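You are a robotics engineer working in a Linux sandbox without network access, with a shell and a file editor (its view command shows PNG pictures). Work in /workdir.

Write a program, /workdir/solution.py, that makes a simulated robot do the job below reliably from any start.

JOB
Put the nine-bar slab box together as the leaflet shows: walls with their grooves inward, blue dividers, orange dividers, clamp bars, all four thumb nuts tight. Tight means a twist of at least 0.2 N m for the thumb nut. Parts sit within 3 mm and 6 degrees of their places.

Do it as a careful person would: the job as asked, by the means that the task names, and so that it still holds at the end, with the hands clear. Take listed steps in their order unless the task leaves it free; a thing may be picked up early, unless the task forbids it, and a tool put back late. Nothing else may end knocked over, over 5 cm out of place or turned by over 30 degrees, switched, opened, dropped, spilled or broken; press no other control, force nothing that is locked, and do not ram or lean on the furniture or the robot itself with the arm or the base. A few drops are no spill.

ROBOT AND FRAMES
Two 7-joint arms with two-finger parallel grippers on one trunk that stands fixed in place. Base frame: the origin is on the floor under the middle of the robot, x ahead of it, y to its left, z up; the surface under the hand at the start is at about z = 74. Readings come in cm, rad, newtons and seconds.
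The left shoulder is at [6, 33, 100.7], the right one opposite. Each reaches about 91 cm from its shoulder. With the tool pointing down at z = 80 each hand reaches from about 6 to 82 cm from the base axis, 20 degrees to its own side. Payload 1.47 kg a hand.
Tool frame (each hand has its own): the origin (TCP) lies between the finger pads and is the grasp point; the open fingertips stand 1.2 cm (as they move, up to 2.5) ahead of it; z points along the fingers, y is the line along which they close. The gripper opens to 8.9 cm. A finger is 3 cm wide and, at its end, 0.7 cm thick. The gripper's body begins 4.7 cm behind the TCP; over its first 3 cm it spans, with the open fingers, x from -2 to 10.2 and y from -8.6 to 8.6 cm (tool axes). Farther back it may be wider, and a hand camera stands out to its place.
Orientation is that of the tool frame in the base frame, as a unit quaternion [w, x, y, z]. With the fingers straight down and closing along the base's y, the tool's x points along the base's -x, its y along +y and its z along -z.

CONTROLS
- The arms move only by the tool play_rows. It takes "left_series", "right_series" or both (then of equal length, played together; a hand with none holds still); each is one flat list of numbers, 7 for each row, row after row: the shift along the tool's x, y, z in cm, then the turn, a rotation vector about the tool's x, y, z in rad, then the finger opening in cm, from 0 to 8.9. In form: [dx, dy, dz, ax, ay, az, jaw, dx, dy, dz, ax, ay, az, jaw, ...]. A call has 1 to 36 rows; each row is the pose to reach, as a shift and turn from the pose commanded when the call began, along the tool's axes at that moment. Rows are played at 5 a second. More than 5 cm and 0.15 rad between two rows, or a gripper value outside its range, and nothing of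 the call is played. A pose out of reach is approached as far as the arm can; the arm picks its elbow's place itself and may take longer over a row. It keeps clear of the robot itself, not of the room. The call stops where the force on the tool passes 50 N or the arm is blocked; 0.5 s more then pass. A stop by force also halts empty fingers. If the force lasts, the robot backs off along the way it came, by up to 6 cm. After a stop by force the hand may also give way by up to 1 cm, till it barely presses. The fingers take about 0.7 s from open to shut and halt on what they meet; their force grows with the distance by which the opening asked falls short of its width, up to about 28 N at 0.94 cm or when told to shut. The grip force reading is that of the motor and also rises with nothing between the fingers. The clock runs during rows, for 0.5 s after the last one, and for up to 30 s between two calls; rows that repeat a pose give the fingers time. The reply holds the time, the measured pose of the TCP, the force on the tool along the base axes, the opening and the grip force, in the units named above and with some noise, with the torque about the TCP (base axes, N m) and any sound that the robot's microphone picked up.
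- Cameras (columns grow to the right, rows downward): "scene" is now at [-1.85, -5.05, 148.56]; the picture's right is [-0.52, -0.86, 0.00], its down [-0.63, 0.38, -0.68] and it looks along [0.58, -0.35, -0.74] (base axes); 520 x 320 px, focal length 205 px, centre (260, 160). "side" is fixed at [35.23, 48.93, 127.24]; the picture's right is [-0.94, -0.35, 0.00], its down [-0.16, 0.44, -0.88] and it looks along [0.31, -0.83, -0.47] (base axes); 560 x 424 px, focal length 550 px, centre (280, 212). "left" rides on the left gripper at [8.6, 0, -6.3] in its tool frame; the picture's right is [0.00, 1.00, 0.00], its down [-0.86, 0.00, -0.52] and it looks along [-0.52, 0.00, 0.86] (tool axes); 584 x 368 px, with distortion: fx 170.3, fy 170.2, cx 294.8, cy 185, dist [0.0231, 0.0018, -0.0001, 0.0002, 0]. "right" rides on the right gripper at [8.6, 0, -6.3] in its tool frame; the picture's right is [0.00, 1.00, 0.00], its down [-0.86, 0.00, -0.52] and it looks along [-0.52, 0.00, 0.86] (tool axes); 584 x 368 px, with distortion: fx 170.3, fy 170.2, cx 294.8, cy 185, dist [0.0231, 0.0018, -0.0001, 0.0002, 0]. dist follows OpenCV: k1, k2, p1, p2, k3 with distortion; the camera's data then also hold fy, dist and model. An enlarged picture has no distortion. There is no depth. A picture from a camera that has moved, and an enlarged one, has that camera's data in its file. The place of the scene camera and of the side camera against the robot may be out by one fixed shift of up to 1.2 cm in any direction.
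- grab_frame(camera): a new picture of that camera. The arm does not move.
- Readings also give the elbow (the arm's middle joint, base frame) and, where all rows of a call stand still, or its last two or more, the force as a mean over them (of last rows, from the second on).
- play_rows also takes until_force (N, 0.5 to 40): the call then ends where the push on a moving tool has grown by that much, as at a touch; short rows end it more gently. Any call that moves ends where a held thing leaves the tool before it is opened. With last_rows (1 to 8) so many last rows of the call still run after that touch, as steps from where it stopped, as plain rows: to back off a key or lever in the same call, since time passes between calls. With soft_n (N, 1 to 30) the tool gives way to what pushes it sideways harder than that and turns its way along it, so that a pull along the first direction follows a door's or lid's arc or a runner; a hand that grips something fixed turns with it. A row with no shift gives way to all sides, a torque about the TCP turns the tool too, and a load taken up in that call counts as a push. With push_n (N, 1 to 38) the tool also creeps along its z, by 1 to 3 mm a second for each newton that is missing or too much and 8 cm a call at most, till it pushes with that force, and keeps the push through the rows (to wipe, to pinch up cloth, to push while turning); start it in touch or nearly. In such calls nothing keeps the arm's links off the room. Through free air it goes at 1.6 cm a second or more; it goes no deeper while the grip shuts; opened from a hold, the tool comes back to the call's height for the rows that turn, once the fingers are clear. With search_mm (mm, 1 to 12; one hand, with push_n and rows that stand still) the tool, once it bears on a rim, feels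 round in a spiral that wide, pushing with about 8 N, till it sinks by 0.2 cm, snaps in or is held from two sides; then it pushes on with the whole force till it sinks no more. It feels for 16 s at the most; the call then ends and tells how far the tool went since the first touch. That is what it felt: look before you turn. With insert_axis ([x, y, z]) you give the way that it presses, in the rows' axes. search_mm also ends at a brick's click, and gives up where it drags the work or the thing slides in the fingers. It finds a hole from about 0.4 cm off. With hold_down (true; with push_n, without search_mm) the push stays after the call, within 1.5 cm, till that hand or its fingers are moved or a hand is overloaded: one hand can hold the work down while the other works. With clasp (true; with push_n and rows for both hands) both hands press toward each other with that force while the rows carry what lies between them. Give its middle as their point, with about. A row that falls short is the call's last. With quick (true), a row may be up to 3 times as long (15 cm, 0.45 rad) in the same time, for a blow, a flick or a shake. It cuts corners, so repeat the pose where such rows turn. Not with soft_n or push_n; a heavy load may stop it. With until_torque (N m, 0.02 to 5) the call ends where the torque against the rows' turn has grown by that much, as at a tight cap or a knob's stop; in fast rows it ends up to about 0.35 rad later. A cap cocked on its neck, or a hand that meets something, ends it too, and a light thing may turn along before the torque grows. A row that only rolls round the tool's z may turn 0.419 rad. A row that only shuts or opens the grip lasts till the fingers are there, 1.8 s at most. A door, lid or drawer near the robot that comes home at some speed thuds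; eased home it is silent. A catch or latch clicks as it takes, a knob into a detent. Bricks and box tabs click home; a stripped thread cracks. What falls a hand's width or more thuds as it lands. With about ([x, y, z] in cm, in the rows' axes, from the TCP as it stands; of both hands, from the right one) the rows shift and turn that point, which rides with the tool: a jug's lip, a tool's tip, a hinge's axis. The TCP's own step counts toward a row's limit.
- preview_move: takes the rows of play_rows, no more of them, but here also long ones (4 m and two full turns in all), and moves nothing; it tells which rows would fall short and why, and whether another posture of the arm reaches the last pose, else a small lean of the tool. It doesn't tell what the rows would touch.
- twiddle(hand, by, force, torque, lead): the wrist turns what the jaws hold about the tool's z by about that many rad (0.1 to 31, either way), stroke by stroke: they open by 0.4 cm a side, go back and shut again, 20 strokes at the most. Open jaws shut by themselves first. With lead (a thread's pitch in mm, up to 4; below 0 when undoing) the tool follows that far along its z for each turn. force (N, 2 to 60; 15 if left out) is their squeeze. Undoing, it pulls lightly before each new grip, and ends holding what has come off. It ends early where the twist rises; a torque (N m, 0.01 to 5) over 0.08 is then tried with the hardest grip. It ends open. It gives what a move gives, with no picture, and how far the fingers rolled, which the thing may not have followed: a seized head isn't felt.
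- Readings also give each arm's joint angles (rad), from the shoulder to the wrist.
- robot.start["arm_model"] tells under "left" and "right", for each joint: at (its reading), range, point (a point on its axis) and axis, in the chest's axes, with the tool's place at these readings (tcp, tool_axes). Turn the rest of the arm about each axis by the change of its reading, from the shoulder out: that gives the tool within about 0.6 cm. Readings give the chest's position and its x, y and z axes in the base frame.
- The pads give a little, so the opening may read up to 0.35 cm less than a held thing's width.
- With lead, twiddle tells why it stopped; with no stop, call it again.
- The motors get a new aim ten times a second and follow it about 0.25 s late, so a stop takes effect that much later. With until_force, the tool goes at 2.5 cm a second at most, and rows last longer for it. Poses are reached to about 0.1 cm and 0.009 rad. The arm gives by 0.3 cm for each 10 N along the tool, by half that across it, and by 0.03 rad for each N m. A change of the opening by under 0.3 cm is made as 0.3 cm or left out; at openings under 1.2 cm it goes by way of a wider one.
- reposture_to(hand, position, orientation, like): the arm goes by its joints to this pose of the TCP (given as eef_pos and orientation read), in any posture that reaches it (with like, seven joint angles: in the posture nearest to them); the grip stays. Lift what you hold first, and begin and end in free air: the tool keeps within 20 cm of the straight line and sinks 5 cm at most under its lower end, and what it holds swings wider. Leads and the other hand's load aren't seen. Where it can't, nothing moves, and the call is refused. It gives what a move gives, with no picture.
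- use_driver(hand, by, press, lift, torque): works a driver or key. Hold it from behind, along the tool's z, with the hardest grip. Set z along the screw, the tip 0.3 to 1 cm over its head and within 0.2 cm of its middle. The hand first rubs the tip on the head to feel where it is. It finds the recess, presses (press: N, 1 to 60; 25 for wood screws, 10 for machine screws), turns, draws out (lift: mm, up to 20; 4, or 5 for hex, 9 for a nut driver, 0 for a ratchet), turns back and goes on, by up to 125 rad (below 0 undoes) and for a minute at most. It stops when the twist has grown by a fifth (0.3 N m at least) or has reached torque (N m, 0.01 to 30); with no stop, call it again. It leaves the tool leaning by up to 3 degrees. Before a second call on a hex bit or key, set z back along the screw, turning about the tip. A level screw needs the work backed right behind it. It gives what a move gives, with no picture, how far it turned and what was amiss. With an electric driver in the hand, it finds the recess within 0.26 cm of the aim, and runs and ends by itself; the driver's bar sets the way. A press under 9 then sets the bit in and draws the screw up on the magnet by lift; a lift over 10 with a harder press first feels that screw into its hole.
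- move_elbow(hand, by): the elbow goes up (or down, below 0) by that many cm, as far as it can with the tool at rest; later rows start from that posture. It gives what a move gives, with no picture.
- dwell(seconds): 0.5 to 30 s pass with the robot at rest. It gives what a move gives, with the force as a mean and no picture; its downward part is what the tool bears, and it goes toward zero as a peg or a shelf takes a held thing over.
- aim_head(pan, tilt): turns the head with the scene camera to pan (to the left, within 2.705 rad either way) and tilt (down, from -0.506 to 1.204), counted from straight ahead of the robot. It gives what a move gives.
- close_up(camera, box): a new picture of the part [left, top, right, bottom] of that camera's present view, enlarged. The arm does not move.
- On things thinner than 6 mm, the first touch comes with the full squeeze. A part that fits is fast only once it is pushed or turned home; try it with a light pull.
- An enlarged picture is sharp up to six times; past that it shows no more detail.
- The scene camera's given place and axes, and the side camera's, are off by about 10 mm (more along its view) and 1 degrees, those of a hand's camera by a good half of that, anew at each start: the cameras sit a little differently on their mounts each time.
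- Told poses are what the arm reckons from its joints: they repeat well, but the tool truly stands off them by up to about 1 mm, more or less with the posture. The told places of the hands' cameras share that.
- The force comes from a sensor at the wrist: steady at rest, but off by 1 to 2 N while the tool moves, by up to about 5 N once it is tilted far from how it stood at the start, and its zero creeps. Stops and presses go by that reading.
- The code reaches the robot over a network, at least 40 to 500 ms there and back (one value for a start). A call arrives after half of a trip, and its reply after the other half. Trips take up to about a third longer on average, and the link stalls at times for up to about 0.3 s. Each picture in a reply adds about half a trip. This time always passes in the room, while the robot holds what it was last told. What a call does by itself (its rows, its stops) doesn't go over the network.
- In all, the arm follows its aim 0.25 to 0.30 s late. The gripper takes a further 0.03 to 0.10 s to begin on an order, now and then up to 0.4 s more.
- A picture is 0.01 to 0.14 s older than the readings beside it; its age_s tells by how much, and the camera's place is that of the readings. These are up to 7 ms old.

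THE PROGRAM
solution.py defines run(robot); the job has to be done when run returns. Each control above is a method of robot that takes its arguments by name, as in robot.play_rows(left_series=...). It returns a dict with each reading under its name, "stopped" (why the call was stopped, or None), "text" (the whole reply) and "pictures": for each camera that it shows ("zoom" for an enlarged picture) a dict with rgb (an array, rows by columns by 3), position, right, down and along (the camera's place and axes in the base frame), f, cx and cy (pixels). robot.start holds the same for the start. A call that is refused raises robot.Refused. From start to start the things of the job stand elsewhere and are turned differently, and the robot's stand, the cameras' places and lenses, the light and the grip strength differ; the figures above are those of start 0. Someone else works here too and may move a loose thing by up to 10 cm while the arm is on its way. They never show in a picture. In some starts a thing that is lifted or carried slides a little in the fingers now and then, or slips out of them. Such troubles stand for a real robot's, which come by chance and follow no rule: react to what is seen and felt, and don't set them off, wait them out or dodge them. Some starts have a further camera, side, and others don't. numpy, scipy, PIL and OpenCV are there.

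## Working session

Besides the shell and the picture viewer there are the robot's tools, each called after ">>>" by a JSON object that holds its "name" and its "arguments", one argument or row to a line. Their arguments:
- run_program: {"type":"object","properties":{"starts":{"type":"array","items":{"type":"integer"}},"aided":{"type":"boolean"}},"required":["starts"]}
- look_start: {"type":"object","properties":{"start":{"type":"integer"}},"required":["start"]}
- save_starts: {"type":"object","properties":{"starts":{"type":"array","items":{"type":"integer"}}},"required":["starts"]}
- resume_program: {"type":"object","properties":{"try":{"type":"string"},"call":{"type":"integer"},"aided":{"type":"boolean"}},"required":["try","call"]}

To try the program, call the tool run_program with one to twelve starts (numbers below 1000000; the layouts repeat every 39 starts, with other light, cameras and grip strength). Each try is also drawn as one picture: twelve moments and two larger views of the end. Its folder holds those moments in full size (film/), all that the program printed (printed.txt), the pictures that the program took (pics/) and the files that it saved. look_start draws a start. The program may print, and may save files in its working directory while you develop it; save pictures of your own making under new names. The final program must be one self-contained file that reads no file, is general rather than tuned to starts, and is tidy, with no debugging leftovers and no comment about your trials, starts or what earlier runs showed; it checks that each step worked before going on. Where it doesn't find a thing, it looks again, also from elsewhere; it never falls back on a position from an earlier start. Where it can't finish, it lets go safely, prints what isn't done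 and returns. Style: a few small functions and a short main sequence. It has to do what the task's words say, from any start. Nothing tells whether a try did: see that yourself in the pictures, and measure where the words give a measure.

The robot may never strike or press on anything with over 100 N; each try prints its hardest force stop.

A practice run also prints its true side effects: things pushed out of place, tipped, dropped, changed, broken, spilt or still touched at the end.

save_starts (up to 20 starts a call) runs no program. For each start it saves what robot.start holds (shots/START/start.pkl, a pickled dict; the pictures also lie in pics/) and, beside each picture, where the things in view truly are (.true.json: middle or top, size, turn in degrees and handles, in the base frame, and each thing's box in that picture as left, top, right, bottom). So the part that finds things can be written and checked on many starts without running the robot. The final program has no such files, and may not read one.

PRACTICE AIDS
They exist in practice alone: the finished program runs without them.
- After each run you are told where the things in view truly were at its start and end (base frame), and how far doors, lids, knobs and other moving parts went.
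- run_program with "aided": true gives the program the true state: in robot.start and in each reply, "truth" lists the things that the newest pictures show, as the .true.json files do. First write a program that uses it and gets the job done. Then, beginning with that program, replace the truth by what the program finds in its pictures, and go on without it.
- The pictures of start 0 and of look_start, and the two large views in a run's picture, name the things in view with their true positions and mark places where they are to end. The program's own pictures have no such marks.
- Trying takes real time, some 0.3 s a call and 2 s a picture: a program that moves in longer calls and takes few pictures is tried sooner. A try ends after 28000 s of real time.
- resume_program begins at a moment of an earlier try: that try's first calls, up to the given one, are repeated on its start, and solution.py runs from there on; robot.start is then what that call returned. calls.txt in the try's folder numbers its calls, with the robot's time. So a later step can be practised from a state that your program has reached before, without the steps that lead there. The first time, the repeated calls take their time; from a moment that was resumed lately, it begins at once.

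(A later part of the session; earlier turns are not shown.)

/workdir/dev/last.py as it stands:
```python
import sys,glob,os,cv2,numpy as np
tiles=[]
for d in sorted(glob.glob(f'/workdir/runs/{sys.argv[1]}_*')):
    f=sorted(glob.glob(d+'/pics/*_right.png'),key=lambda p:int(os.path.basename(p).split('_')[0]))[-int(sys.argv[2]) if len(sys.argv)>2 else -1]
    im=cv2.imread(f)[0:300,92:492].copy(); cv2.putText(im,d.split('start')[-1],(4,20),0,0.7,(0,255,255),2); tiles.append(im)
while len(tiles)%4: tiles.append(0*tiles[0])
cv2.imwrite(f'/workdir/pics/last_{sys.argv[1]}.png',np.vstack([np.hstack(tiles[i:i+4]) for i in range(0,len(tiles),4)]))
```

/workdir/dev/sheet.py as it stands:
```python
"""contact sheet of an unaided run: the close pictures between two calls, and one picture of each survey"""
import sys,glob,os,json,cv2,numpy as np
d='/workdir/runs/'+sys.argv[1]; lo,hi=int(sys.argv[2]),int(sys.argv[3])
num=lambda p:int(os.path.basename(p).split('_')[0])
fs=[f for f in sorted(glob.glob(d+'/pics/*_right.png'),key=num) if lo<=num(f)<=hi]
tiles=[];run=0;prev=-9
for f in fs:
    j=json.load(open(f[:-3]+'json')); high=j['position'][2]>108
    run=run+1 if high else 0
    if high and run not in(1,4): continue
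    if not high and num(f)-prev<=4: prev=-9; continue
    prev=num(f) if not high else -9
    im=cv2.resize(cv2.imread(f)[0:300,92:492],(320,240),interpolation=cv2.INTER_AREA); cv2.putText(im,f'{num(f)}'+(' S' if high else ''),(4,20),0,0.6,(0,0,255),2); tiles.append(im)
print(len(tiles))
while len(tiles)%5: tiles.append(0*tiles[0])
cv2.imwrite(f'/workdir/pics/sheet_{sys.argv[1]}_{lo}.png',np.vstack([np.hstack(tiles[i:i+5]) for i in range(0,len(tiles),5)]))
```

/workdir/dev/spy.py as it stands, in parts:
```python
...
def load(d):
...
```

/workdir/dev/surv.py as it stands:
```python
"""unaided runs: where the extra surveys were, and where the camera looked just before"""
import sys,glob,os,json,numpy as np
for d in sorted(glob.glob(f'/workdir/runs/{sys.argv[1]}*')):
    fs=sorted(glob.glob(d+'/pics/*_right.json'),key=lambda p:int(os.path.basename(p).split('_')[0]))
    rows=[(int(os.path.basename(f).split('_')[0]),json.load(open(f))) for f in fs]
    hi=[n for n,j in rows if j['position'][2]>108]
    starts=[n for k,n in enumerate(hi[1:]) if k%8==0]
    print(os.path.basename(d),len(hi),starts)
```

```bash
cd /workdir; for s in 130 131; do echo == $s; W=260 dev/lg 053_start$s | grep -v '#lower\|grab_frame\|#fit\|repos' | grep -B7 'grasp raised' | sed -E 's/ T=\[[^]]*\]//; s/stopped in row.*force on.*/TOUCH/' | cut -c1-130; done; diff dev/sol_052.py dev/sol.py; awk 'length>140' dev/sol.py | wc -l; grep -n 'print\|open(\|import\|#' dev/sol.py | cut -c1-170
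```

```text
== 130
61 dwell p=[41.27,-58.16,92.77] a=-45.2,8.4,0.0 F=[-0.2,0.4,0.4] g=1.41
64 dwell p=[34.22,-65.26,92.75] a=-45.2,8.4,0.0 F=[-0.1,0.7,0.4] g=1.41
#grasp thumb nut@[39.8 -63.8 74.6 0.1] [39.79 -63.81 76.65 -44.9 0 -180]
67 play_ p=[39.78,-63.82,89.51] a=-45.0,-0.0,0.1 F=[-0.2,0.1,0.3] g=4.0
68 play_ p=[39.76,-63.86,82.58] a=-45.0,-0.0,0.1 F=[-0.3,0.5,0.5] g=4.0
69 play_ p=[39.72,-63.88,76.6] a=-45.0,-0.0,0.1 F=[-0.1,0.6,0.2] g=4.0
70 play_ p=[39.72,-63.86,76.62] a=-45.0,0.1,0.1 F=[-0.2,0.5,0.1] g=0.0
#grasp raised Lost [39.79 -63.81 74.6 0.1 0 0]
--
235 dwell p=[41.76,-58.69,92.7] a=-44.9,8.8,-0.1 F=[0.2,0.5,0.3] g=1.41
238 dwell p=[34.79,-65.71,92.66] a=-44.9,8.6,0.1 F=[0.2,0.6,0.6] g=1.41
#grasp thumb nut@[40.5 -63.9 74.6 0.4] [40.54 -63.91 76.65 -44.58 0 -180]
241 play_ p=[40.49,-63.91,89.49] a=-44.5,0.1,0.1 F=[0.1,0.3,0.5] g=4.0
242 play_ p=[40.52,-63.91,82.62] a=-44.5,-0.0,0.0 F=[0.1,0.3,0.3] g=4.0
243 play_ p=[40.5,-63.92,76.66] a=-44.5,0.1,0.1 F=[-0.2,0.1,0.3] g=4.0
244 play_ p=[40.5,-63.91,76.66] a=-44.5,0.1,0.1 F=[0.0,0.1,0.3] g=1.21
#grasp raised Lost [40.54 -63.91 74.6 0.42 0 0]
== 131
100 play_ p=[42.98,-64.0,76.62] a=-129.9,-0.0,0.3 F=[0.0,0.1,0.0] g=3.95
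101 play_ p=[42.93,-64.0,89.45] a=-129.9,-0.0,0.3 F=[-0.1,0.2,-0.3] g=3.95
#grasp thumb nut@[43. -64. 74.6 -85.] [42.62 -64.46 76.84 -129.94 21.77 180]
103 play_ p=[42.58,-64.42,89.52] a=-130.1,-21.8,-0.1 F=[0.1,0.0,-0.2] g=6.57
104 play_ p=[42.59,-64.45,82.84] a=-130.1,-21.8,-0.1 F=[0.0,-0.1,0.1] g=6.57
105 play_ p=[42.57,-64.48,76.81] a=-130.1,-21.8,-0.1 F=[0.0,0.0,-0.1] g=6.57
106 play_ p=[42.57,-64.48,76.83] a=-130.1,-21.8,-0.1 F=[0.1,-0.1,0.2] g=0.0
#grasp raised Lost [43.01 -63.99 74.6 -84.96 0 0]
770,772c770,772
<             arm.rise()
<             arm.travel(at_height(after, CRUISE))
<             arm.lower(after)
---
>             arm.rise(TABLE + 6)
>             arm.travel(at_height(after, TABLE + 6))
>             arm.lower(after, 2)
0
2:from contextlib import suppress
3:from itertools import combinations, islice, product
5:import cv2
6:import numpy as np
7:from numpy.linalg import inv, norm
8:from scipy.ndimage import center_of_mass, maximum_filter
9:from scipy.optimize import least_squares
10:from scipy.spatial.transform import Rotation
33:# ---------------------------------------------------------------- geometry
113:# ---------------------------------------------------------------- the parts
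199:# ---------------------------------------------------------------- seeing
283:    slope = 3e4 * ((moved - view.project(middle)) * normal).sum(2).T  # in thirds of a pixel
415:# ---------------------------------------------------------------- moving
429:        self.sense = np.sign(self.model["axis"][0][2]) ** np.arange(1, 8)  # the two arms' joints are mirrored
641:# ---------------------------------------------------------------- the job
828:        if arm.aim[2, 3] < goal[2, 3] + 0.22:  # upside down, it slides down the stud without meeting the thread
989:        print(f"Stopped: {trouble}. Not fitted:", ", ".join(kind.name for kind, _ in LEAFLET[len(job.box) - 1:]) or "nothing")
```

```bash
cd /workdir; cp dev/sol.py solution.py; cp dev/sol.py dev/sol_054.py; python3 -c "import solution" && md5sum solution.py; rm -rf __pycache__
```

```text
709ed104851ceb734c4e3d86b0f7f188  solution.py
```

>>> {"name": "run_program", "arguments": {
  "starts": [136,137,138,139,140,141,142,143,149,150,151,152]
}}

```text
start 136: the program ran to its end; ended at 1635 s after 945 calls; force stops 0; side effects: none; picture: runs/054_start136/film.png
truly, at the start (base frame, cm): slab box base middle [70.9, -29.1, 78.1], turned -90.0 degrees; long wall middle [68.9, -11.7, 77.1], turned 0.0 degrees; long wall middle [68.9, -45.1, 77.1], turned -180.0 degrees; short wall middle [68.9, -7.4, 77.1], turned 0.0 degrees; short wall middle [68.9, -49.4, 77.1], turned -180.0 degrees; blue divider middle [68.9, -3.4, 77.1], turned 0.0 degrees; blue divider middle [68.9, -53.4, 77.1], turned -180.0 degrees; orange divider middle [68.9, 0.1, 77.1], turned 0.0 degrees; orange divider middle [68.9, -56.9, 77.1], turned -180.0 degrees; clamp bar middle [55.7, -26.8, 74.5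], turned -78.0 degrees; clamp bar middle [44.4, -9.4, 74.5], turned -92.0 degrees; thumb nut middle [45.0, -37.2, 74.6], turned -16.0 degrees; thumb nut middle [59.2, 5.5, 74.6], turned 9.0 degrees; thumb nut middle [55.9, -53.8, 74.6], turned -100.0 degrees; thumb nut middle [50.2, -47.3, 74.6], turned 173.0 degrees; green soap strip middle [54.9, 9.8, 74.7], turned 0.0 degrees
truly, at the end (base frame, cm): slab box base middle [70.9, -29.3, 78.1], turned -89.0 degrees; long wall middle [78.7, -29.2, 77.7], turned -89.0 degrees; long wall middle [63.1, -29.5, 77.7], turned 91.0 degrees; short wall middle [70.8, -19.4, 77.7], turned 1.0 degrees; short wall middle [71.2, -39.2, 77.7], turned -179.0 degrees; blue divider middle [73.4, -29.3, 77.7], turned 91.0 degrees; blue divider middle [68.5, -29.4, 77.7], turned -89.0 degrees; orange divider middle [71.0, -32.5, 77.7], turned 1.0 degrees; orange divider middle [70.9, -26.2, 77.7], turned -179.0 degrees; clamp bar middle [62.5, -29.5, 80.7], turned 91.0 degrees; clamp bar middle [79.5, -29.1, 80.7], turned -89.0 degrees; thumb nut middle [62.6, -40.1, 81.8], turned -1.0 degrees; thumb nut middle [79.6, -39.8, 81.8], turned -68.0 degrees; thumb nut middle [79.2, -18.6, 81.8], turned -85.0 degrees; thumb nut middle [62.2, -18.9, 81.8], turned -159.0 degrees; green soap strip middle [54.9, 40.3, 74.7], turned -1.0 degrees

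start 137: the program ran to its end; ended at 1439 s after 949 calls; force stops 0; side effects: none; picture: runs/054_start137/film.png
truly, at the start (base frame, cm): slab box base middle [71.4, -28.2, 78.1], turned -92.0 degrees; long wall middle [68.9, -11.7, 77.1], turned 0.0 degrees; long wall middle [68.9, -45.1, 77.1], turned -180.0 degrees; short wall middle [68.9, -7.4, 77.1], turned 0.0 degrees; short wall middle [68.9, -49.4, 77.1], turned -180.0 degrees; blue divider middle [68.9, -3.4, 77.1], turned 0.0 degrees; blue divider middle [68.9, -53.4, 77.1], turned -180.0 degrees; orange divider middle [68.9, 0.1, 77.1], turned 0.0 degrees; orange divider middle [68.9, -56.9, 77.1], turned -180.0 degrees; clamp bar middle [57.7, -27.4, 74.5], turned -93.0 degrees; clamp bar middle [44.3, -36.7, 74.5], turned -39.0 degrees; thumb nut middle [57.5, 3.6, 74.6], turned 132.0 degrees; thumb nut middle [47.9, -6.5, 74.6], turned 42.0 degrees; thumb nut middle [65.5, -69.7, 74.6], turned -156.0 degrees; thumb nut middle [54.8, -54.2, 74.6], turned 63.0 degrees; green soap strip middle [54.9, 9.8, 74.7], turned 0.0 degrees
truly, at the end (base frame, cm): slab box base middle [71.5, -28.0, 78.1], turned -91.0 degrees; long wall middle [79.4, -28.2, 77.7], turned -91.0 degrees; long wall middle [63.7, -27.8, 77.7], turned 89.0 degrees; short wall middle [71.8, -18.1, 77.7], turned -1.0 degrees; short wall middle [71.4, -37.9, 77.7], turned 179.0 degrees; blue divider middle [74.0, -28.1, 77.7], turned 89.0 degrees; blue divider middle [69.2, -27.9, 77.7], turned -91.0 degrees; orange divider middle [71.5, -31.1, 77.7], turned -1.0 degrees; orange divider middle [71.6, -24.9, 77.7], turned 179.0 degrees; clamp bar middle [63.1, -27.9, 80.7], turned -92.0 degrees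; clamp bar middle [80.1, -28.2, 80.7], turned 89.0 degrees; thumb nut middle [63.3, -17.2, 81.8], turned 100.0 degrees; thumb nut middle [80.3, -17.6, 81.8], turned 8.0 degrees; thumb nut middle [62.8, -38.4, 81.8], turned -148.0 degrees; thumb nut middle [79.8, -38.8, 81.8], turned 60.0 degrees; green soap strip middle [54.9, 40.3, 74.7], turned -1.0 degrees

start 138: the program ran to its end; ended at 2453 s after 1448 calls; force stops 0; side effects: none; picture: runs/054_start138/film.png
truly, at the start (base frame, cm): slab box base middle [70.4, -29.0, 78.1], turned -86.0 degrees; long wall middle [68.9, -11.7, 77.1], turned 0.0 degrees; long wall middle [68.9, -45.1, 77.1], turned -180.0 degrees; short wall middle [68.9, -7.4, 77.1], turned 0.0 degrees; short wall middle [68.9, -49.4, 77.1], turned -180.0 degrees; blue divider middle [68.9, -3.4, 77.1], turned 0.0 degrees; blue divider middle [68.9, -53.4, 77.1], turned -180.0 degrees; orange divider middle [68.9, 0.1, 77.1], turned 0.0 degrees; orange divider middle [68.9, -56.9, 77.1], turned -180.0 degrees; clamp bar middle [55.8, -14.2, 74.5], turned 90.0 degrees; clamp bar middle [51.5, -33.6, 74.5], turned -91.0 degrees; thumb nut middle [46.7, -45.0, 74.6], turned 153.0 degrees; thumb nut middle [47.7, -7.8, 74.6], turned -105.0 degrees; thumb nut middle [37.2, -19.1, 74.6], turned -169.0 degrees; thumb nut middle [87.0, -63.4, 74.6], turned -143.0 degrees; green soap strip middle [54.9, 9.8, 74.7], turned 0.0 degrees
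truly, at the end (base frame, cm): slab box base middle [69.3, -29.2, 78.1], turned -85.0 degrees; long wall middle [77.1, -28.6, 77.7], turned -85.0 degrees; long wall middle [61.5, -29.9, 77.7], turned 95.0 degrees; short wall middle [68.4, -19.4, 77.7], turned 5.0 degrees; short wall middle [70.2, -39.1, 77.7], turned -175.0 degrees; blue divider middle [71.7, -29.0, 77.7], turned 95.0 degrees; blue divider middle [66.9, -29.4, 77.7], turned -85.0 degrees; orange divider middle [69.6, -32.3, 77.7], turned 5.0 degrees; orange divider middle [69.0, -26.1, 77.7], turned -175.0 degrees; clamp bar middle [77.7, -28.5, 80.7], turned 95.0 degrees; clamp bar middle [60.8, -30.1, 80.7], turned 95.0 degrees; thumb nut middle [59.9, -19.4, 81.8], turned 153.0 degrees; thumb nut middle [76.8, -17.9, 81.8], turned -150.0 degrees; thumb nut middle [78.7, -39.0, 81.8], turned 142.0 degrees; thumb nut middle [61.8, -40.6, 81.8], turned -112.0 degrees; green soap strip middle [54.9, 40.3, 74.7], turned -1.0 degrees

start 139: the program ran to its end; ended at 1490 s after 958 calls; force stops 0; side effects: none; picture: runs/054_start139/film.png
truly, at the start (base frame, cm): slab box base middle [71.2, -29.8, 78.1], turned -89.0 degrees; long wall middle [68.9, -11.7, 77.1], turned 0.0 degrees; long wall middle [68.9, -45.1, 77.1], turned -180.0 degrees; short wall middle [68.9, -7.4, 77.1], turned 0.0 degrees; short wall middle [68.9, -49.4, 77.1], turned -180.0 degrees; blue divider middle [68.9, -3.4, 77.1], turned 0.0 degrees; blue divider middle [68.9, -53.4, 77.1], turned -180.0 degrees; orange divider middle [68.9, 0.1, 77.1], turned 0.0 degrees; orange divider middle [68.9, -56.9, 77.1], turned -180.0 degrees; clamp bar middle [58.7, -26.9, 74.5], turned -91.0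 degrees; clamp bar middle [39.6, -24.5, 74.5], turned -50.0 degrees; thumb nut middle [53.2, -54.4, 74.6], turned -78.0 degrees; thumb nut middle [57.3, 2.4, 74.6], turned 133.0 degrees; thumb nut middle [52.4, -14.2, 74.6], turned -13.0 degrees; thumb nut middle [58.3, -60.8, 74.6], turned 165.0 degrees; green soap strip middle [54.9, 9.8, 74.7], turned 0.0 degrees
truly, at the end (base frame, cm): slab box base middle [71.3, -29.8, 78.1], turned -89.0 degrees; long wall middle [79.2, -29.8, 77.7], turned -89.0 degrees; long wall middle [63.5, -29.9, 77.7], turned 91.0 degrees; short wall middle [71.3, -19.9, 77.7], turned 1.0 degrees; short wall middle [71.5, -39.8, 77.7], turned -179.0 degrees; blue divider middle [73.8, -29.8, 77.7], turned 91.0 degrees; blue divider middle [69.0, -29.9, 77.7], turned -89.0 degrees; orange divider middle [71.4, -33.0, 77.7], turned 1.0 degrees; orange divider middle [71.4, -26.7, 77.7], turned -179.0 degrees; clamp bar middle [62.9, -29.9, 80.7], turned 91.0 degrees; clamp bar middle [79.9, -29.7, 80.7], turned 91.0 degrees; thumb nut middle [80.0, -40.3, 81.8], turned -64.0 degrees; thumb nut middle [62.7, -19.3, 81.8], turned 107.0 degrees; thumb nut middle [63.0, -40.5, 81.8], turned -163.0 degrees; thumb nut middle [79.7, -19.1, 81.8], turned -165.0 degrees; green soap strip middle [54.9, 40.3, 74.7], turned -1.0 degrees

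start 140: the program ran to its end; ended at 1527 s after 983 calls; force stops 0; side effects: none; picture: runs/054_start140/film.png
truly, at the start (base frame, cm): slab box base middle [69.8, -29.0, 78.1], turned -82.0 degrees; long wall middle [68.9, -11.7, 77.1], turned 0.0 degrees; long wall middle [68.9, -45.1, 77.1], turned -180.0 degrees; short wall middle [68.9, -7.4, 77.1], turned 0.0 degrees; short wall middle [68.9, -49.4, 77.1], turned -180.0 degrees; blue divider middle [68.9, -3.4, 77.1], turned 0.0 degrees; blue divider middle [68.9, -53.4, 77.1], turned -180.0 degrees; orange divider middle [68.9, 0.1, 77.1], turned 0.0 degrees; orange divider middle [68.9, -56.9, 77.1], turned -180.0 degrees; clamp bar middle [42.5, -13.7, 74.5], turned -72.0 degrees; clamp bar middle [42.2, -39.5, 74.5], turned 5.0 degrees; thumb nut middle [54.8, -16.9, 74.6], turned -72.0 degrees; thumb nut middle [53.1, -8.9, 74.6], turned 54.0 degrees; thumb nut middle [55.2, -46.0, 74.6], turned 77.0 degrees; thumb nut middle [56.3, -65.9, 74.6], turned -153.0 degrees; green soap strip middle [54.9, 9.8, 74.7], turned 0.0 degrees
truly, at the end (base frame, cm): slab box base middle [69.5, -29.2, 78.1], turned -82.0 degrees; long wall middle [77.3, -28.2, 77.7], turned -82.0 degrees; long wall middle [61.7, -30.3, 77.7], turned 98.0 degrees; short wall middle [68.2, -19.4, 77.7], turned 8.0 degrees; short wall middle [70.9, -39.0, 77.7], turned -172.0 degrees; blue divider middle [71.9, -28.9, 77.7], turned -82.0 degrees; blue divider middle [67.2, -29.5, 77.7], turned 98.0 degrees; orange divider middle [69.9, -32.3, 77.7], turned 8.0 degrees; orange divider middle [69.1, -26.1, 77.7], turned -172.0 degrees; clamp bar middle [61.2, -30.4, 80.7], turned 98.0 degrees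; clamp bar middle [77.9, -28.2, 80.7], turned -82.0 degrees; thumb nut middle [76.4, -17.6, 81.8], turned -89.0 degrees; thumb nut middle [79.4, -38.6, 81.8], turned -1.0 degrees; thumb nut middle [62.6, -40.9, 81.8], turned 156.0 degrees; thumb nut middle [59.6, -19.9, 81.8], turned -126.0 degrees; green soap strip middle [54.9, 40.3, 74.7], turned -1.0 degrees

start 141: the program ran to its end; ended at 1793 s after 955 calls; force stops 0; side effects: none; picture: runs/054_start141/film.png
truly, at the start (base frame, cm): slab box base middle [69.6, -29.0, 78.1], turned -94.0 degrees; long wall middle [68.9, -11.7, 77.1], turned 0.0 degrees; long wall middle [68.9, -45.1, 77.1], turned -180.0 degrees; short wall middle [68.9, -7.4, 77.1], turned 0.0 degrees; short wall middle [68.9, -49.4, 77.1], turned -180.0 degrees; blue divider middle [68.9, -3.4, 77.1], turned 0.0 degrees; blue divider middle [68.9, -53.4, 77.1], turned -180.0 degrees; orange divider middle [68.9, 0.1, 77.1], turned 0.0 degrees; orange divider middle [68.9, -56.9, 77.1], turned -180.0 degrees; clamp bar middle [38.0, -17.7, 74.5], turned 102.0 degrees; clamp bar middle [55.2, -34.9, 74.5], turned -84.0 degrees; thumb nut middle [40.4, -1.3, 74.6], turned -12.0 degrees; thumb nut middle [48.2, -21.8, 74.6], turned -158.0 degrees; thumb nut middle [48.8, -61.1, 74.6], turned -28.0 degrees; thumb nut middle [50.5, -52.4, 74.6], turned -56.0 degrees; green soap strip middle [54.9, 9.8, 74.7], turned 0.0 degrees
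truly, at the end (base frame, cm): slab box base middle [69.5, -28.8, 78.1], turned -95.0 degrees; long wall middle [77.4, -29.4, 77.7], turned -95.0 degrees; long wall middle [61.7, -28.2, 77.7], turned 85.0 degrees; short wall middle [70.4, -18.9, 77.7], turned -5.0 degrees; short wall middle [68.8, -38.6, 77.7], turned 175.0 degrees; blue divider middle [72.0, -29.0, 77.7], turned 85.0 degrees; blue divider middle [67.2, -28.6, 77.7], turned -95.0 degrees; orange divider middle [69.3, -31.9, 77.7], turned -5.0 degrees; orange divider middle [69.8, -25.6, 77.7], turned 176.0 degrees; clamp bar middle [78.1, -29.5, 80.7], turned 85.0 degrees; clamp bar middle [61.2, -28.0, 80.7], turned 85.0 degrees; thumb nut middle [78.9, -18.9, 81.8], turned -61.0 degrees; thumb nut middle [60.2, -38.6, 81.8], turned 31.0 degrees; thumb nut middle [61.9, -17.5, 81.8], turned -2.0 degrees; thumb nut middle [77.1, -40.0, 81.8], turned -46.0 degrees; green soap strip middle [54.9, 40.3, 74.7], turned -1.0 degrees

start 142: the program ran to its end; ended at 1935 s after 1031 calls; force stops 0; side effects: none; picture: runs/054_start142/film.png
truly, at the start (base frame, cm): slab box base middle [75.9, -34.9, 78.1], turned -94.0 degrees; long wall middle [73.9, -16.7, 77.1], turned 0.0 degrees; long wall middle [73.9, -50.1, 77.1], turned -180.0 degrees; short wall middle [73.9, -12.4, 77.1], turned 0.0 degrees; short wall middle [73.9, -54.4, 77.1], turned -180.0 degrees; blue divider middle [73.9, -8.4, 77.1], turned 0.0 degrees; blue divider middle [73.9, -58.4, 77.1], turned -180.0 degrees; orange divider middle [73.9, -4.9, 77.1], turned 0.0 degrees; orange divider middle [73.9, -61.9, 77.1], turned -180.0 degrees; clamp bar middle [61.7, -36.2, 74.5], turned -86.0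 degrees; clamp bar middle [56.6, -38.3, 74.5], turned -93.0 degrees; thumb nut middle [59.0, -12.3, 74.6], turned -64.0 degrees; thumb nut middle [50.6, -11.4, 74.6], turned 87.0 degrees; thumb nut middle [47.5, -28.0, 74.6], turned 126.0 degrees; thumb nut middle [51.9, -39.2, 74.6], turned 92.0 degrees; green soap strip middle [59.9, 4.8, 74.7], turned 0.0 degrees
truly, at the end (base frame, cm): slab box base middle [75.0, -34.5, 78.1], turned -93.0 degrees; long wall middle [67.2, -34.0, 77.7], turned 87.0 degrees; long wall middle [82.8, -34.9, 77.7], turned -93.0 degrees; short wall middle [75.7, -24.6, 77.7], turned -4.0 degrees; short wall middle [74.5, -44.4, 77.7], turned 176.0 degrees; blue divider middle [72.6, -34.4, 77.7], turned 87.0 degrees; blue divider middle [77.4, -34.6, 77.7], turned -93.0 degrees; orange divider middle [75.2, -31.3, 77.7], turned -3.0 degrees; orange divider middle [74.8, -37.6, 77.7], turned 177.0 degrees; clamp bar middle [66.6, -34.0, 80.7], turned 87.0 degrees; clamp bar middle [83.6, -35.0, 80.7], turned 87.0 degrees; thumb nut middle [67.1, -23.4, 81.8], turned -81.0 degrees; thumb nut middle [84.1, -24.4, 81.8], turned 52.0 degrees; thumb nut middle [65.9, -44.6, 81.8], turned -177.0 degrees; thumb nut middle [82.9, -45.6, 81.8], turned -89.0 degrees; green soap strip middle [59.9, 35.3, 74.7], turned -1.0 degrees

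start 143: the program ran to its end; ended at 1685 s after 941 calls; force stops 0; side effects: none; picture: runs/054_start143/film.png
truly, at the start (base frame, cm): slab box base middle [70.8, -27.7, 78.1], turned -90.0 degrees; long wall middle [68.9, -11.7, 77.1], turned 0.0 degrees; long wall middle [68.9, -45.1, 77.1], turned -180.0 degrees; short wall middle [68.9, -7.4, 77.1], turned 0.0 degrees; short wall middle [68.9, -49.4, 77.1], turned -180.0 degrees; blue divider middle [68.9, -3.4, 77.1], turned 0.0 degrees; blue divider middle [68.9, -53.4, 77.1], turned -180.0 degrees; orange divider middle [68.9, 0.1, 77.1], turned 0.0 degrees; orange divider middle [68.9, -56.9, 77.1], turned -180.0 degrees; clamp bar middle [44.3, -49.0, 74.5], turned 14.0 degrees; clamp bar middle [46.8, -31.7, 74.5], turned -154.0 degrees; thumb nut middle [51.5, -9.8, 74.6], turned -11.0 degrees; thumb nut middle [48.8, -19.7, 74.6], turned -175.0 degrees; thumb nut middle [62.3, -68.3, 74.6], turned 160.0 degrees; thumb nut middle [84.7, -57.0, 74.6], turned 77.0 degrees; green soap strip middle [54.9, 9.8, 74.7], turned 0.0 degrees
truly, at the end (base frame, cm): slab box base middle [70.9, -27.7, 78.1], turned -91.0 degrees; long wall middle [78.7, -27.8, 77.7], turned -91.0 degrees; long wall middle [63.0, -27.6, 77.7], turned 89.0 degrees; short wall middle [71.1, -17.8, 77.7], turned -1.0 degrees; short wall middle [70.8, -37.6, 77.7], turned 179.0 degrees; blue divider middle [73.4, -27.7, 77.7], turned 89.0 degrees; blue divider middle [68.5, -27.6, 77.7], turned -91.0 degrees; orange divider middle [70.9, -30.8, 77.7], turned -1.0 degrees; orange divider middle [71.0, -24.5, 77.7], turned 179.0 degrees; clamp bar middle [79.5, -27.7, 80.7], turned 89.0 degrees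; clamp bar middle [62.3, -27.7, 80.7], turned 89.0 degrees; thumb nut middle [62.5, -16.9, 81.8], turned -103.0 degrees; thumb nut middle [62.2, -38.1, 81.8], turned -179.0 degrees; thumb nut middle [79.5, -17.2, 81.8], turned -172.0 degrees; thumb nut middle [79.2, -38.4, 81.8], turned 74.0 degrees; green soap strip middle [54.9, 40.3, 74.7], turned -1.0 degrees

start 149: the program ran to its end; ended at 1697 s after 998 calls; force stops 0; side effects: none; picture: runs/054_start149/film.png
truly, at the start (base frame, cm): slab box base middle [70.6, -27.3, 78.1], turned -89.0 degrees; long wall middle [68.9, -11.7, 77.1], turned 0.0 degrees; long wall middle [68.9, -45.1, 77.1], turned -180.0 degrees; short wall middle [68.9, -7.4, 77.1], turned 0.0 degrees; short wall middle [68.9, -49.4, 77.1], turned -180.0 degrees; blue divider middle [68.9, -3.4, 77.1], turned 0.0 degrees; blue divider middle [68.9, -53.4, 77.1], turned -180.0 degrees; orange divider middle [68.9, 0.1, 77.1], turned 0.0 degrees; orange divider middle [68.9, -56.9, 77.1], turned -180.0 degrees; clamp bar middle [54.8, -32.2, 74.5], turned -88.0 degrees; clamp bar middle [59.7, 4.3, 74.5], turned 172.0 degrees; thumb nut middle [40.9, -19.7, 74.6], turned 130.0 degrees; thumb nut middle [47.6, -25.6, 74.6], turned 106.0 degrees; thumb nut middle [54.0, -47.4, 74.6], turned 136.0 degrees; thumb nut middle [48.3, -52.9, 74.6], turned -92.0 degrees; green soap strip middle [54.9, 9.8, 74.7], turned 0.0 degrees
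truly, at the end (base frame, cm): slab box base middle [70.1, -27.2, 78.1], turned -90.0 degrees; long wall middle [77.9, -27.1, 77.7], turned -90.0 degrees; long wall middle [62.2, -27.1, 77.7], turned 90.0 degrees; short wall middle [70.0, -17.2, 77.7], turned 0.0 degrees; short wall middle [70.1, -37.0, 77.7], turned -180.0 degrees; blue divider middle [72.5, -27.0, 77.7], turned 90.0 degrees; blue divider middle [67.7, -27.1, 77.7], turned -90.0 degrees; orange divider middle [70.1, -30.2, 77.7], turned 0.0 degrees; orange divider middle [70.1, -23.9, 77.7], turned -180.0 degrees; clamp bar middle [61.7, -27.1, 80.7], turned 90.0 degrees; clamp bar middle [78.6, -27.1, 80.7], turned -90.0 degrees; thumb nut middle [78.6, -37.7, 81.8], turned 100.0 degrees; thumb nut middle [61.6, -37.8, 81.8], turned 1.0 degrees; thumb nut middle [78.5, -16.5, 81.8], turned 153.0 degrees; thumb nut middle [61.5, -16.6, 81.8], turned -61.0 degrees; green soap strip middle [54.9, 40.3, 74.7], turned -1.0 degrees

start 150: the program ran to its end; ended at 1547 s after 993 calls; force stops 0; side effects: none; picture: runs/054_start150/film.png
truly, at the start (base frame, cm): slab box base middle [70.9, -29.5, 78.1], turned -94.0 degrees; long wall middle [68.9, -11.7, 77.1], turned 0.0 degrees; long wall middle [68.9, -45.1, 77.1], turned -180.0 degrees; short wall middle [68.9, -7.4, 77.1], turned 0.0 degrees; short wall middle [68.9, -49.4, 77.1], turned -180.0 degrees; blue divider middle [68.9, -3.4, 77.1], turned 0.0 degrees; blue divider middle [68.9, -53.4, 77.1], turned -180.0 degrees; orange divider middle [68.9, 0.1, 77.1], turned 0.0 degrees; orange divider middle [68.9, -56.9, 77.1], turned -180.0 degrees; clamp bar middle [56.6, -27.6, 74.5], turned -87.0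 degrees; clamp bar middle [44.7, -16.3, 74.5], turned 84.0 degrees; thumb nut middle [43.3, -41.4, 74.6], turned 168.0 degrees; thumb nut middle [53.0, -2.7, 74.6], turned -141.0 degrees; thumb nut middle [52.1, -42.6, 74.6], turned 11.0 degrees; thumb nut middle [49.2, -57.5, 74.6], turned 82.0 degrees; green soap strip middle [54.9, 9.8, 74.7], turned 0.0 degrees
truly, at the end (base frame, cm): slab box base middle [70.3, -29.4, 78.1], turned -95.0 degrees; long wall middle [78.1, -30.2, 77.7], turned -95.0 degrees; long wall middle [62.5, -28.8, 77.7], turned 85.0 degrees; short wall middle [71.3, -19.5, 77.7], turned -5.0 degrees; short wall middle [69.5, -39.3, 77.7], turned 175.0 degrees; blue divider middle [72.8, -29.7, 77.7], turned 85.0 degrees; blue divider middle [68.0, -29.3, 77.7], turned -95.0 degrees; orange divider middle [70.1, -32.6, 77.7], turned -5.0 degrees; orange divider middle [70.7, -26.4, 77.7], turned 175.0 degrees; clamp bar middle [78.9, -30.2, 80.7], turned -95.0 degrees; clamp bar middle [62.0, -28.7, 80.7], turned 85.0 degrees; thumb nut middle [60.9, -39.2, 81.8], turned 175.0 degrees; thumb nut middle [77.8, -40.8, 81.8], turned 170.0 degrees; thumb nut middle [79.7, -19.6, 81.8], turned 31.0 degrees; thumb nut middle [62.8, -18.1, 81.8], turned 105.0 degrees; green soap strip middle [54.9, 40.3, 74.7], turned -1.0 degrees

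start 151: the program ran to its end; ended at 1519 s after 916 calls; force stops 0; side effects: none; picture: runs/054_start151/film.png
truly, at the start (base frame, cm): slab box base middle [70.8, -27.5, 78.1], turned -89.0 degrees; long wall middle [68.9, -11.7, 77.1], turned 0.0 degrees; long wall middle [68.9, -45.1, 77.1], turned -180.0 degrees; short wall middle [68.9, -7.4, 77.1], turned 0.0 degrees; short wall middle [68.9, -49.4, 77.1], turned -180.0 degrees; blue divider middle [68.9, -3.4, 77.1], turned 0.0 degrees; blue divider middle [68.9, -53.4, 77.1], turned -180.0 degrees; orange divider middle [68.9, 0.1, 77.1], turned 0.0 degrees; orange divider middle [68.9, -56.9, 77.1], turned -180.0 degrees; clamp bar middle [56.4, -27.9, 74.5], turned -91.0 degrees; clamp bar middle [42.2, -18.9, 74.5], turned 37.0 degrees; thumb nut middle [51.0, -4.2, 74.6], turned 143.0 degrees; thumb nut middle [57.4, -7.3, 74.6], turned 158.0 degrees; thumb nut middle [52.7, -51.1, 74.6], turned -11.0 degrees; thumb nut middle [47.9, -35.0, 74.6], turned 177.0 degrees; green soap strip middle [54.9, 9.8, 74.7], turned 0.0 degrees
truly, at the end (base frame, cm): slab box base middle [71.0, -27.4, 78.1], turned -90.0 degrees; long wall middle [78.9, -27.3, 77.7], turned -90.0 degrees; long wall middle [63.2, -27.4, 77.7], turned 90.0 degrees; short wall middle [71.0, -17.4, 77.7], turned 0.0 degrees; short wall middle [71.2, -37.3, 77.7], turned -180.0 degrees; blue divider middle [73.5, -27.3, 77.7], turned 90.0 degrees; blue divider middle [68.7, -27.4, 77.7], turned -90.0 degrees; orange divider middle [71.1, -30.4, 77.7], turned 0.0 degrees; orange divider middle [71.0, -24.2, 77.7], turned -180.0 degrees; clamp bar middle [62.6, -27.3, 80.7], turned -90.0 degrees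; clamp bar middle [79.6, -27.3, 80.7], turned 90.0 degrees; thumb nut middle [79.5, -16.7, 81.8], turned 109.0 degrees; thumb nut middle [79.6, -37.9, 81.8], turned 90.0 degrees; thumb nut middle [62.5, -16.8, 81.8], turned 0.0 degrees; thumb nut middle [62.6, -38.0, 81.8], turned -112.0 degrees; green soap strip middle [54.9, 40.3, 74.7], turned -1.0 degrees

start 152: the program ran to its end; ended at 1948 s after 960 calls; force stops 0; side effects: none; picture: runs/054_start152/film.png
truly, at the start (base frame, cm): slab box base middle [71.4, -28.4, 78.1], turned -90.0 degrees; long wall middle [68.9, -11.7, 77.1], turned 0.0 degrees; long wall middle [68.9, -45.1, 77.1], turned -180.0 degrees; short wall middle [68.9, -7.4, 77.1], turned 0.0 degrees; short wall middle [68.9, -49.4, 77.1], turned -180.0 degrees; blue divider middle [68.9, -3.4, 77.1], turned 0.0 degrees; blue divider middle [68.9, -53.4, 77.1], turned -180.0 degrees; orange divider middle [68.9, 0.1, 77.1], turned 0.0 degrees; orange divider middle [68.9, -56.9, 77.1], turned -180.0 degrees; clamp bar middle [45.6, -18.9, 74.5], turned 165.0 degrees; clamp bar middle [46.9, -38.1, 74.5], turned 115.0 degrees; thumb nut middle [50.3, -2.2, 74.6], turned -72.0 degrees; thumb nut middle [44.1, 1.9, 74.6], turned -132.0 degrees; thumb nut middle [73.7, -65.5, 74.6], turned -11.0 degrees; thumb nut middle [57.8, -39.5, 74.6], turned -31.0 degrees; green soap strip middle [54.9, 9.8, 74.7], turned 0.0 degrees
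truly, at the end (base frame, cm): slab box base middle [71.0, -28.4, 78.1], turned -90.0 degrees; long wall middle [78.8, -28.4, 77.7], turned -90.0 degrees; long wall middle [63.1, -28.5, 77.7], turned 90.0 degrees; short wall middle [71.0, -18.5, 77.7], turned 0.0 degrees; short wall middle [71.1, -38.3, 77.7], turned -180.0 degrees; blue divider middle [73.4, -28.4, 77.7], turned 90.0 degrees; blue divider middle [68.6, -28.4, 77.7], turned -90.0 degrees; orange divider middle [71.0, -31.6, 77.7], turned 0.0 degrees; orange divider middle [71.0, -25.3, 77.7], turned -180.0 degrees; clamp bar middle [79.6, -28.4, 80.7], turned -90.0 degrees; clamp bar middle [62.6, -28.4, 80.7], turned -90.0 degrees; thumb nut middle [79.5, -39.0, 81.8], turned -122.0 degrees; thumb nut middle [62.5, -17.9, 81.8], turned -179.0 degrees; thumb nut middle [62.5, -39.1, 81.8], turned -1.0 degrees; thumb nut middle [79.5, -17.8, 81.8], turned -17.0 degrees; green soap strip middle [54.9, 40.3, 74.7], turned -1.0 degrees
```

```bash
cd /workdir; cat runs/054_*/printed.txt | wc -c; python3 dev/last.py 054; python3 dev/surv.py 054; python3 - <<'E'
import numpy as np
D={136:"70.9 -29.3 -89|78.7 -29.2 63.1 -29.5 70.8 -19.4 71.2 -39.2 73.4 -29.3 68.5 -29.4 71.0 -32.5 70.9 -26.2 62.5 -29.5 79.5 -29.1 62.6 -40.1 79.6 -39.8 79.2 -18.6 62.2 -18.9",
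137:"71.5 -28.0 -91|79.4 -28.2 63.7 -27.8 71.8 -18.1 71.4 -37.9 74.0 -28.1 69.2 -27.9 71.5 -31.1 71.6 -24.9 63.1 -27.9 80.1 -28.2 63.3 -17.2 80.3 -17.6 62.8 -38.4 79.8 -38.8",
138:"69.3 -29.2 -85|77.1 -28.6 61.5 -29.9 68.4 -19.4 70.2 -39.1 71.7 -29.0 66.9 -29.4 69.6 -32.3 69.0 -26.1 77.7 -28.5 60.8 -30.1 59.9 -19.4 76.8 -17.9 78.7 -39.0 61.8 -40.6",
139:"71.3 -29.8 -89|79.2 -29.8 63.5 -29.9 71.3 -19.9 71.5 -39.8 73.8 -29.8 69.0 -29.9 71.4 -33.0 71.4 -26.7 62.9 -29.9 79.9 -29.7 80.0 -40.3 62.7 -19.3 63.0 -40.5 79.7 -19.1",
140:"69.5 -29.2 -82|77.3 -28.2 61.7 -30.3 68.2 -19.4 70.9 -39.0 71.9 -28.9 67.2 -29.5 69.9 -32.3 69.1 -26.1 61.2 -30.4 77.9 -28.2 76.4 -17.6 79.4 -38.6 62.6 -40.9 59.6 -19.9",
141:"69.5 -28.8 -95|77.4 -29.4 61.7 -28.2 70.4 -18.9 68.8 -38.6 72.0 -29.0 67.2 -28.6 69.3 -31.9 69.8 -25.6 78.1 -29.5 61.2 -28.0 78.9 -18.9 60.2 -38.6 61.9 -17.5 77.1 -40.0",
142:"75.0 -34.5 -93|67.2 -34.0 82.8 -34.9 75.7 -24.6 74.5 -44.4 72.6 -34.4 77.4 -34.6 75.2 -31.3 74.8 -37.6 66.6 -34.0 83.6 -35.0 67.1 -23.4 84.1 -24.4 65.9 -44.6 82.9 -45.6",
143:"70.9 -27.7 -91|78.7 -27.8 63.0 -27.6 71.1 -17.8 70.8 -37.6 73.4 -27.7 68.5 -27.6 70.9 -30.8 71.0 -24.5 79.5 -27.7 62.3 -27.7 62.5 -16.9 62.2 -38.1 79.5 -17.2 79.2 -38.4",
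149:"70.1 -27.2 -90|77.9 -27.1 62.2 -27.1 70.0 -17.2 70.1 -37.0 72.5 -27.0 67.7 -27.1 70.1 -30.2 70.1 -23.9 61.7 -27.1 78.6 -27.1 78.6 -37.7 61.6 -37.8 78.5 -16.5 61.5 -16.6",
150:"70.3 -29.4 -95|78.1 -30.2 62.5 -28.8 71.3 -19.5 69.5 -39.3 72.8 -29.7 68.0 -29.3 70.1 -32.6 70.7 -26.4 78.9 -30.2 62.0 -28.7 60.9 -39.2 77.8 -40.8 79.7 -19.6 62.8 -18.1",
151:"71.0 -27.4 -90|78.9 -27.3 63.2 -27.4 71.0 -17.4 71.2 -37.3 73.5 -27.3 68.7 -27.4 71.1 -30.4 71.0 -24.2 62.6 -27.3 79.6 -27.3 79.5 -16.7 79.6 -37.9 62.5 -16.8 62.6 -38.0",
152:"71.0 -28.4 -90|78.8 -28.4 63.1 -28.5 71.0 -18.5 71.1 -38.3 73.4 -28.4 68.6 -28.4 71.0 -31.6 71.0 -25.3 79.6 -28.4 62.6 -28.4 79.5 -39.0 62.5 -17.9 62.5 -39.1 79.5 -17.8"}
P=[[7.8j,-7.8j]]*2+[[9.9,-9.9]]*2+[[2.45j,-2.45j]]*2+[[3.15,-3.15]]*2+[[8.5j,-8.5j]]*2+[[a*10.6+b*8.5j for a in(1,-1) for b in(1,-1)]]*4
for s,t in D.items():
    b,r=(np.array(x.split(),float) for x in t.split('|')); z=(r[::2]+1j*r[1::2]-b[0]-1j*b[1])*np.exp(-1j*np.radians(b[2]))
    print(s,'worst mm %.1f'%(10*max(min(abs(q-p) for p in ps) for q,ps in zip(z,P))),end='; ')
E
```

```text
0
054_start136 17 [8, 38]
054_start137 9 [8]
054_start138 89 [8, 84, 220, 273, 318, 368, 419, 471, 523, 627, 1231]
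054_start139 9 [8]
054_start140 17 [8, 458]
054_start141 9 [9]
054_start142 17 [9, 59]
054_start143 9 [9]
054_start149 16 [12, 535]
054_start150 17 [8, 57]
054_start151 9 [8]
054_start152 9 [8]
136 worst mm 1.3; 137 worst mm 1.6; 138 worst mm 1.6; 139 worst mm 1.7; 140 worst mm 1.8; 141 worst mm 1.8; 142 worst mm 1.8; 143 worst mm 1.8; 149 worst mm 2.1; 150 worst mm 1.9; 151 worst mm 2.0; 152 worst mm 1.4; 
```

View /workdir/pics/last_054.png

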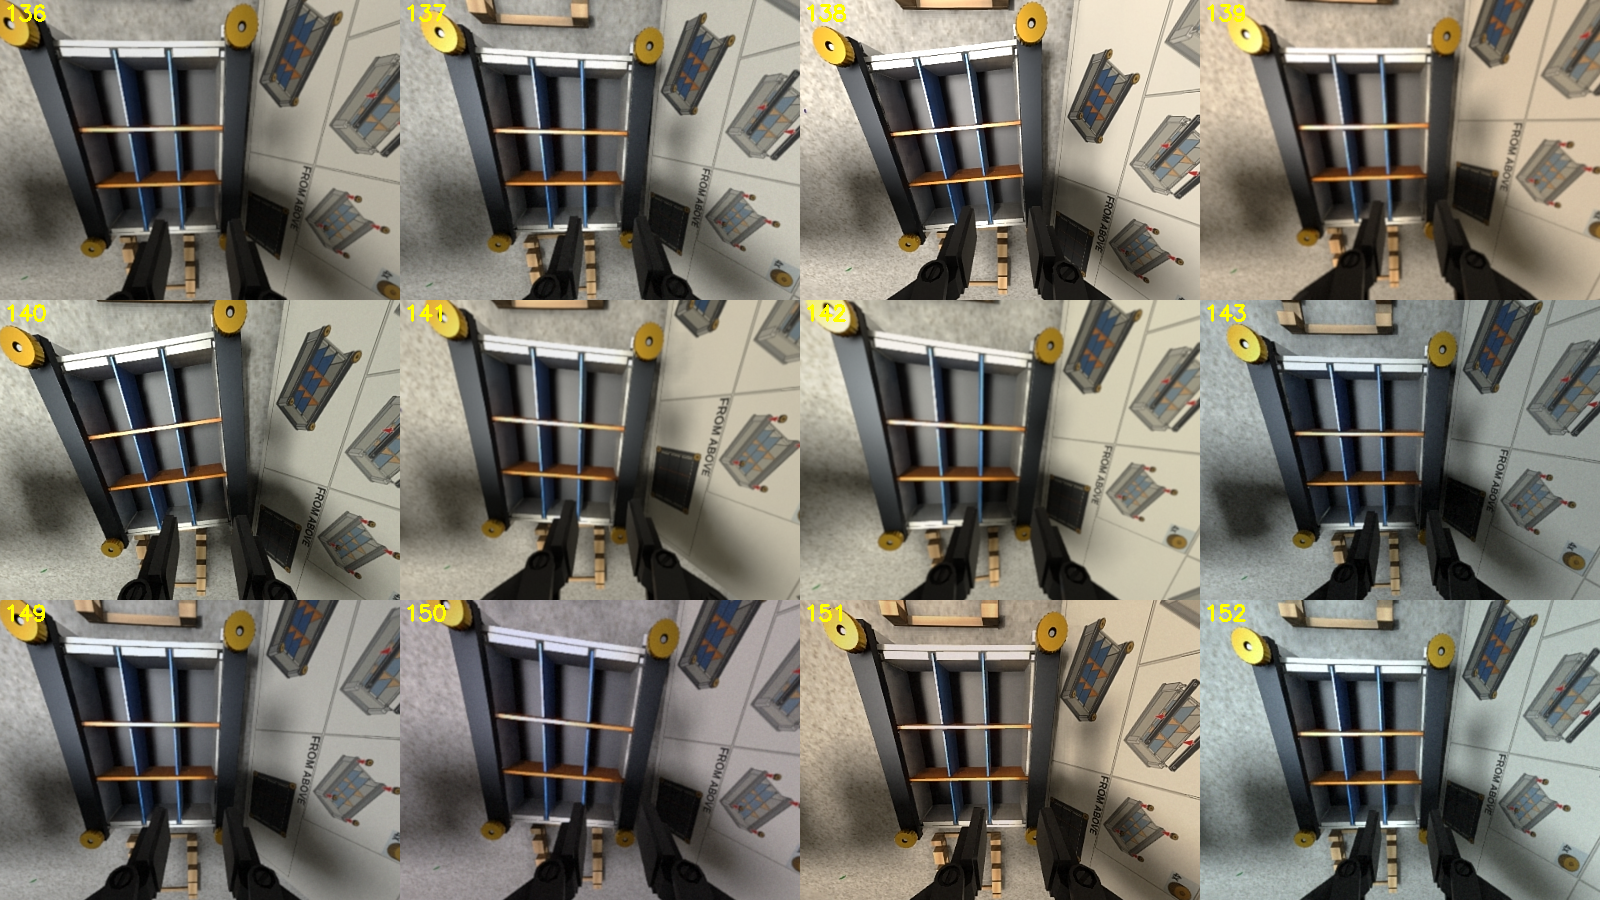

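```bash
cd /workdir; python3 dev/sheet.py 054_start138 40 680; python3 - <<'E'
import glob,os,json,cv2,numpy as np
num=lambda p:int(os.path.basename(p).split('_')[0])
rows=[]
for s,n in((136,38),(138,1231),(140,458),(142,59),(149,535),(150,57)):
    fs=sorted(glob.glob(f'/workdir/runs/054_start{s}/pics/*_right.png'),key=num); hi=[f for f in fs if num(f)>0 and json.load(open(f[:-3]+'json'))['position'][2]>108]
    k=min(range(0,len(hi),8),key=lambda k:abs(num(hi[k])-n)); i=fs.index(hi[k])
    row=[]
    for f in (hi[3],fs[i-1],fs[i+1],fs[i+3],fs[i+8]):
        im=cv2.resize(cv2.imread(f)[0:300,92:492],(320,240),interpolation=cv2.INTER_AREA); cv2.putText(im,f'{s}:{num(f)}',(4,20),0,0.6,(0,0,255),2); row.append(im)
    rows.append(np.hstack(row))
    L=[l.split() for l in open(f'/workdir/runs/054_start{s}/calls.txt')]; G=[j for j,l in enumerate(L) if l[3]=='grab_frame']
    print(s,' '.join({'play_rows':'p','reposture_to':'R','dwell':'d','grab_frame':'G'}[L[j][3]]+f"{float(L[j][1])-float(L[j-1][1]):.0f}" for j in range(G[i-2],G[i-1]+1)))
cv2.imwrite('/workdir/pics/events_054.png',np.vstack(rows))
E
```

```text
38
136 G0 R35 d1 G0
138 G0 R1 p1 p2 p3 p1 p1 p2 R1 p1 p2 p4 p1 p1 R1 p1 p2 R2 R4 d1 G0
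140 G0 R1 p1 p1 p3 p1 p1 p1 R1 p1 p2 R2 R3 d1 G0
142 G0 R2 p2 p2 p4 p1 p1 R1 p1 p2 R3 R4 d1 G0
149 G0 R2 p1 p2 p3 p1 p1 p2 R1 p1 p2 p4 p1 p1 R1 p1 p2 R2 R3 d1 G0
150 G0 R2 p1 p2 p3 p1 p1 R1 p1 p2 R2 R3 d1 G0
```

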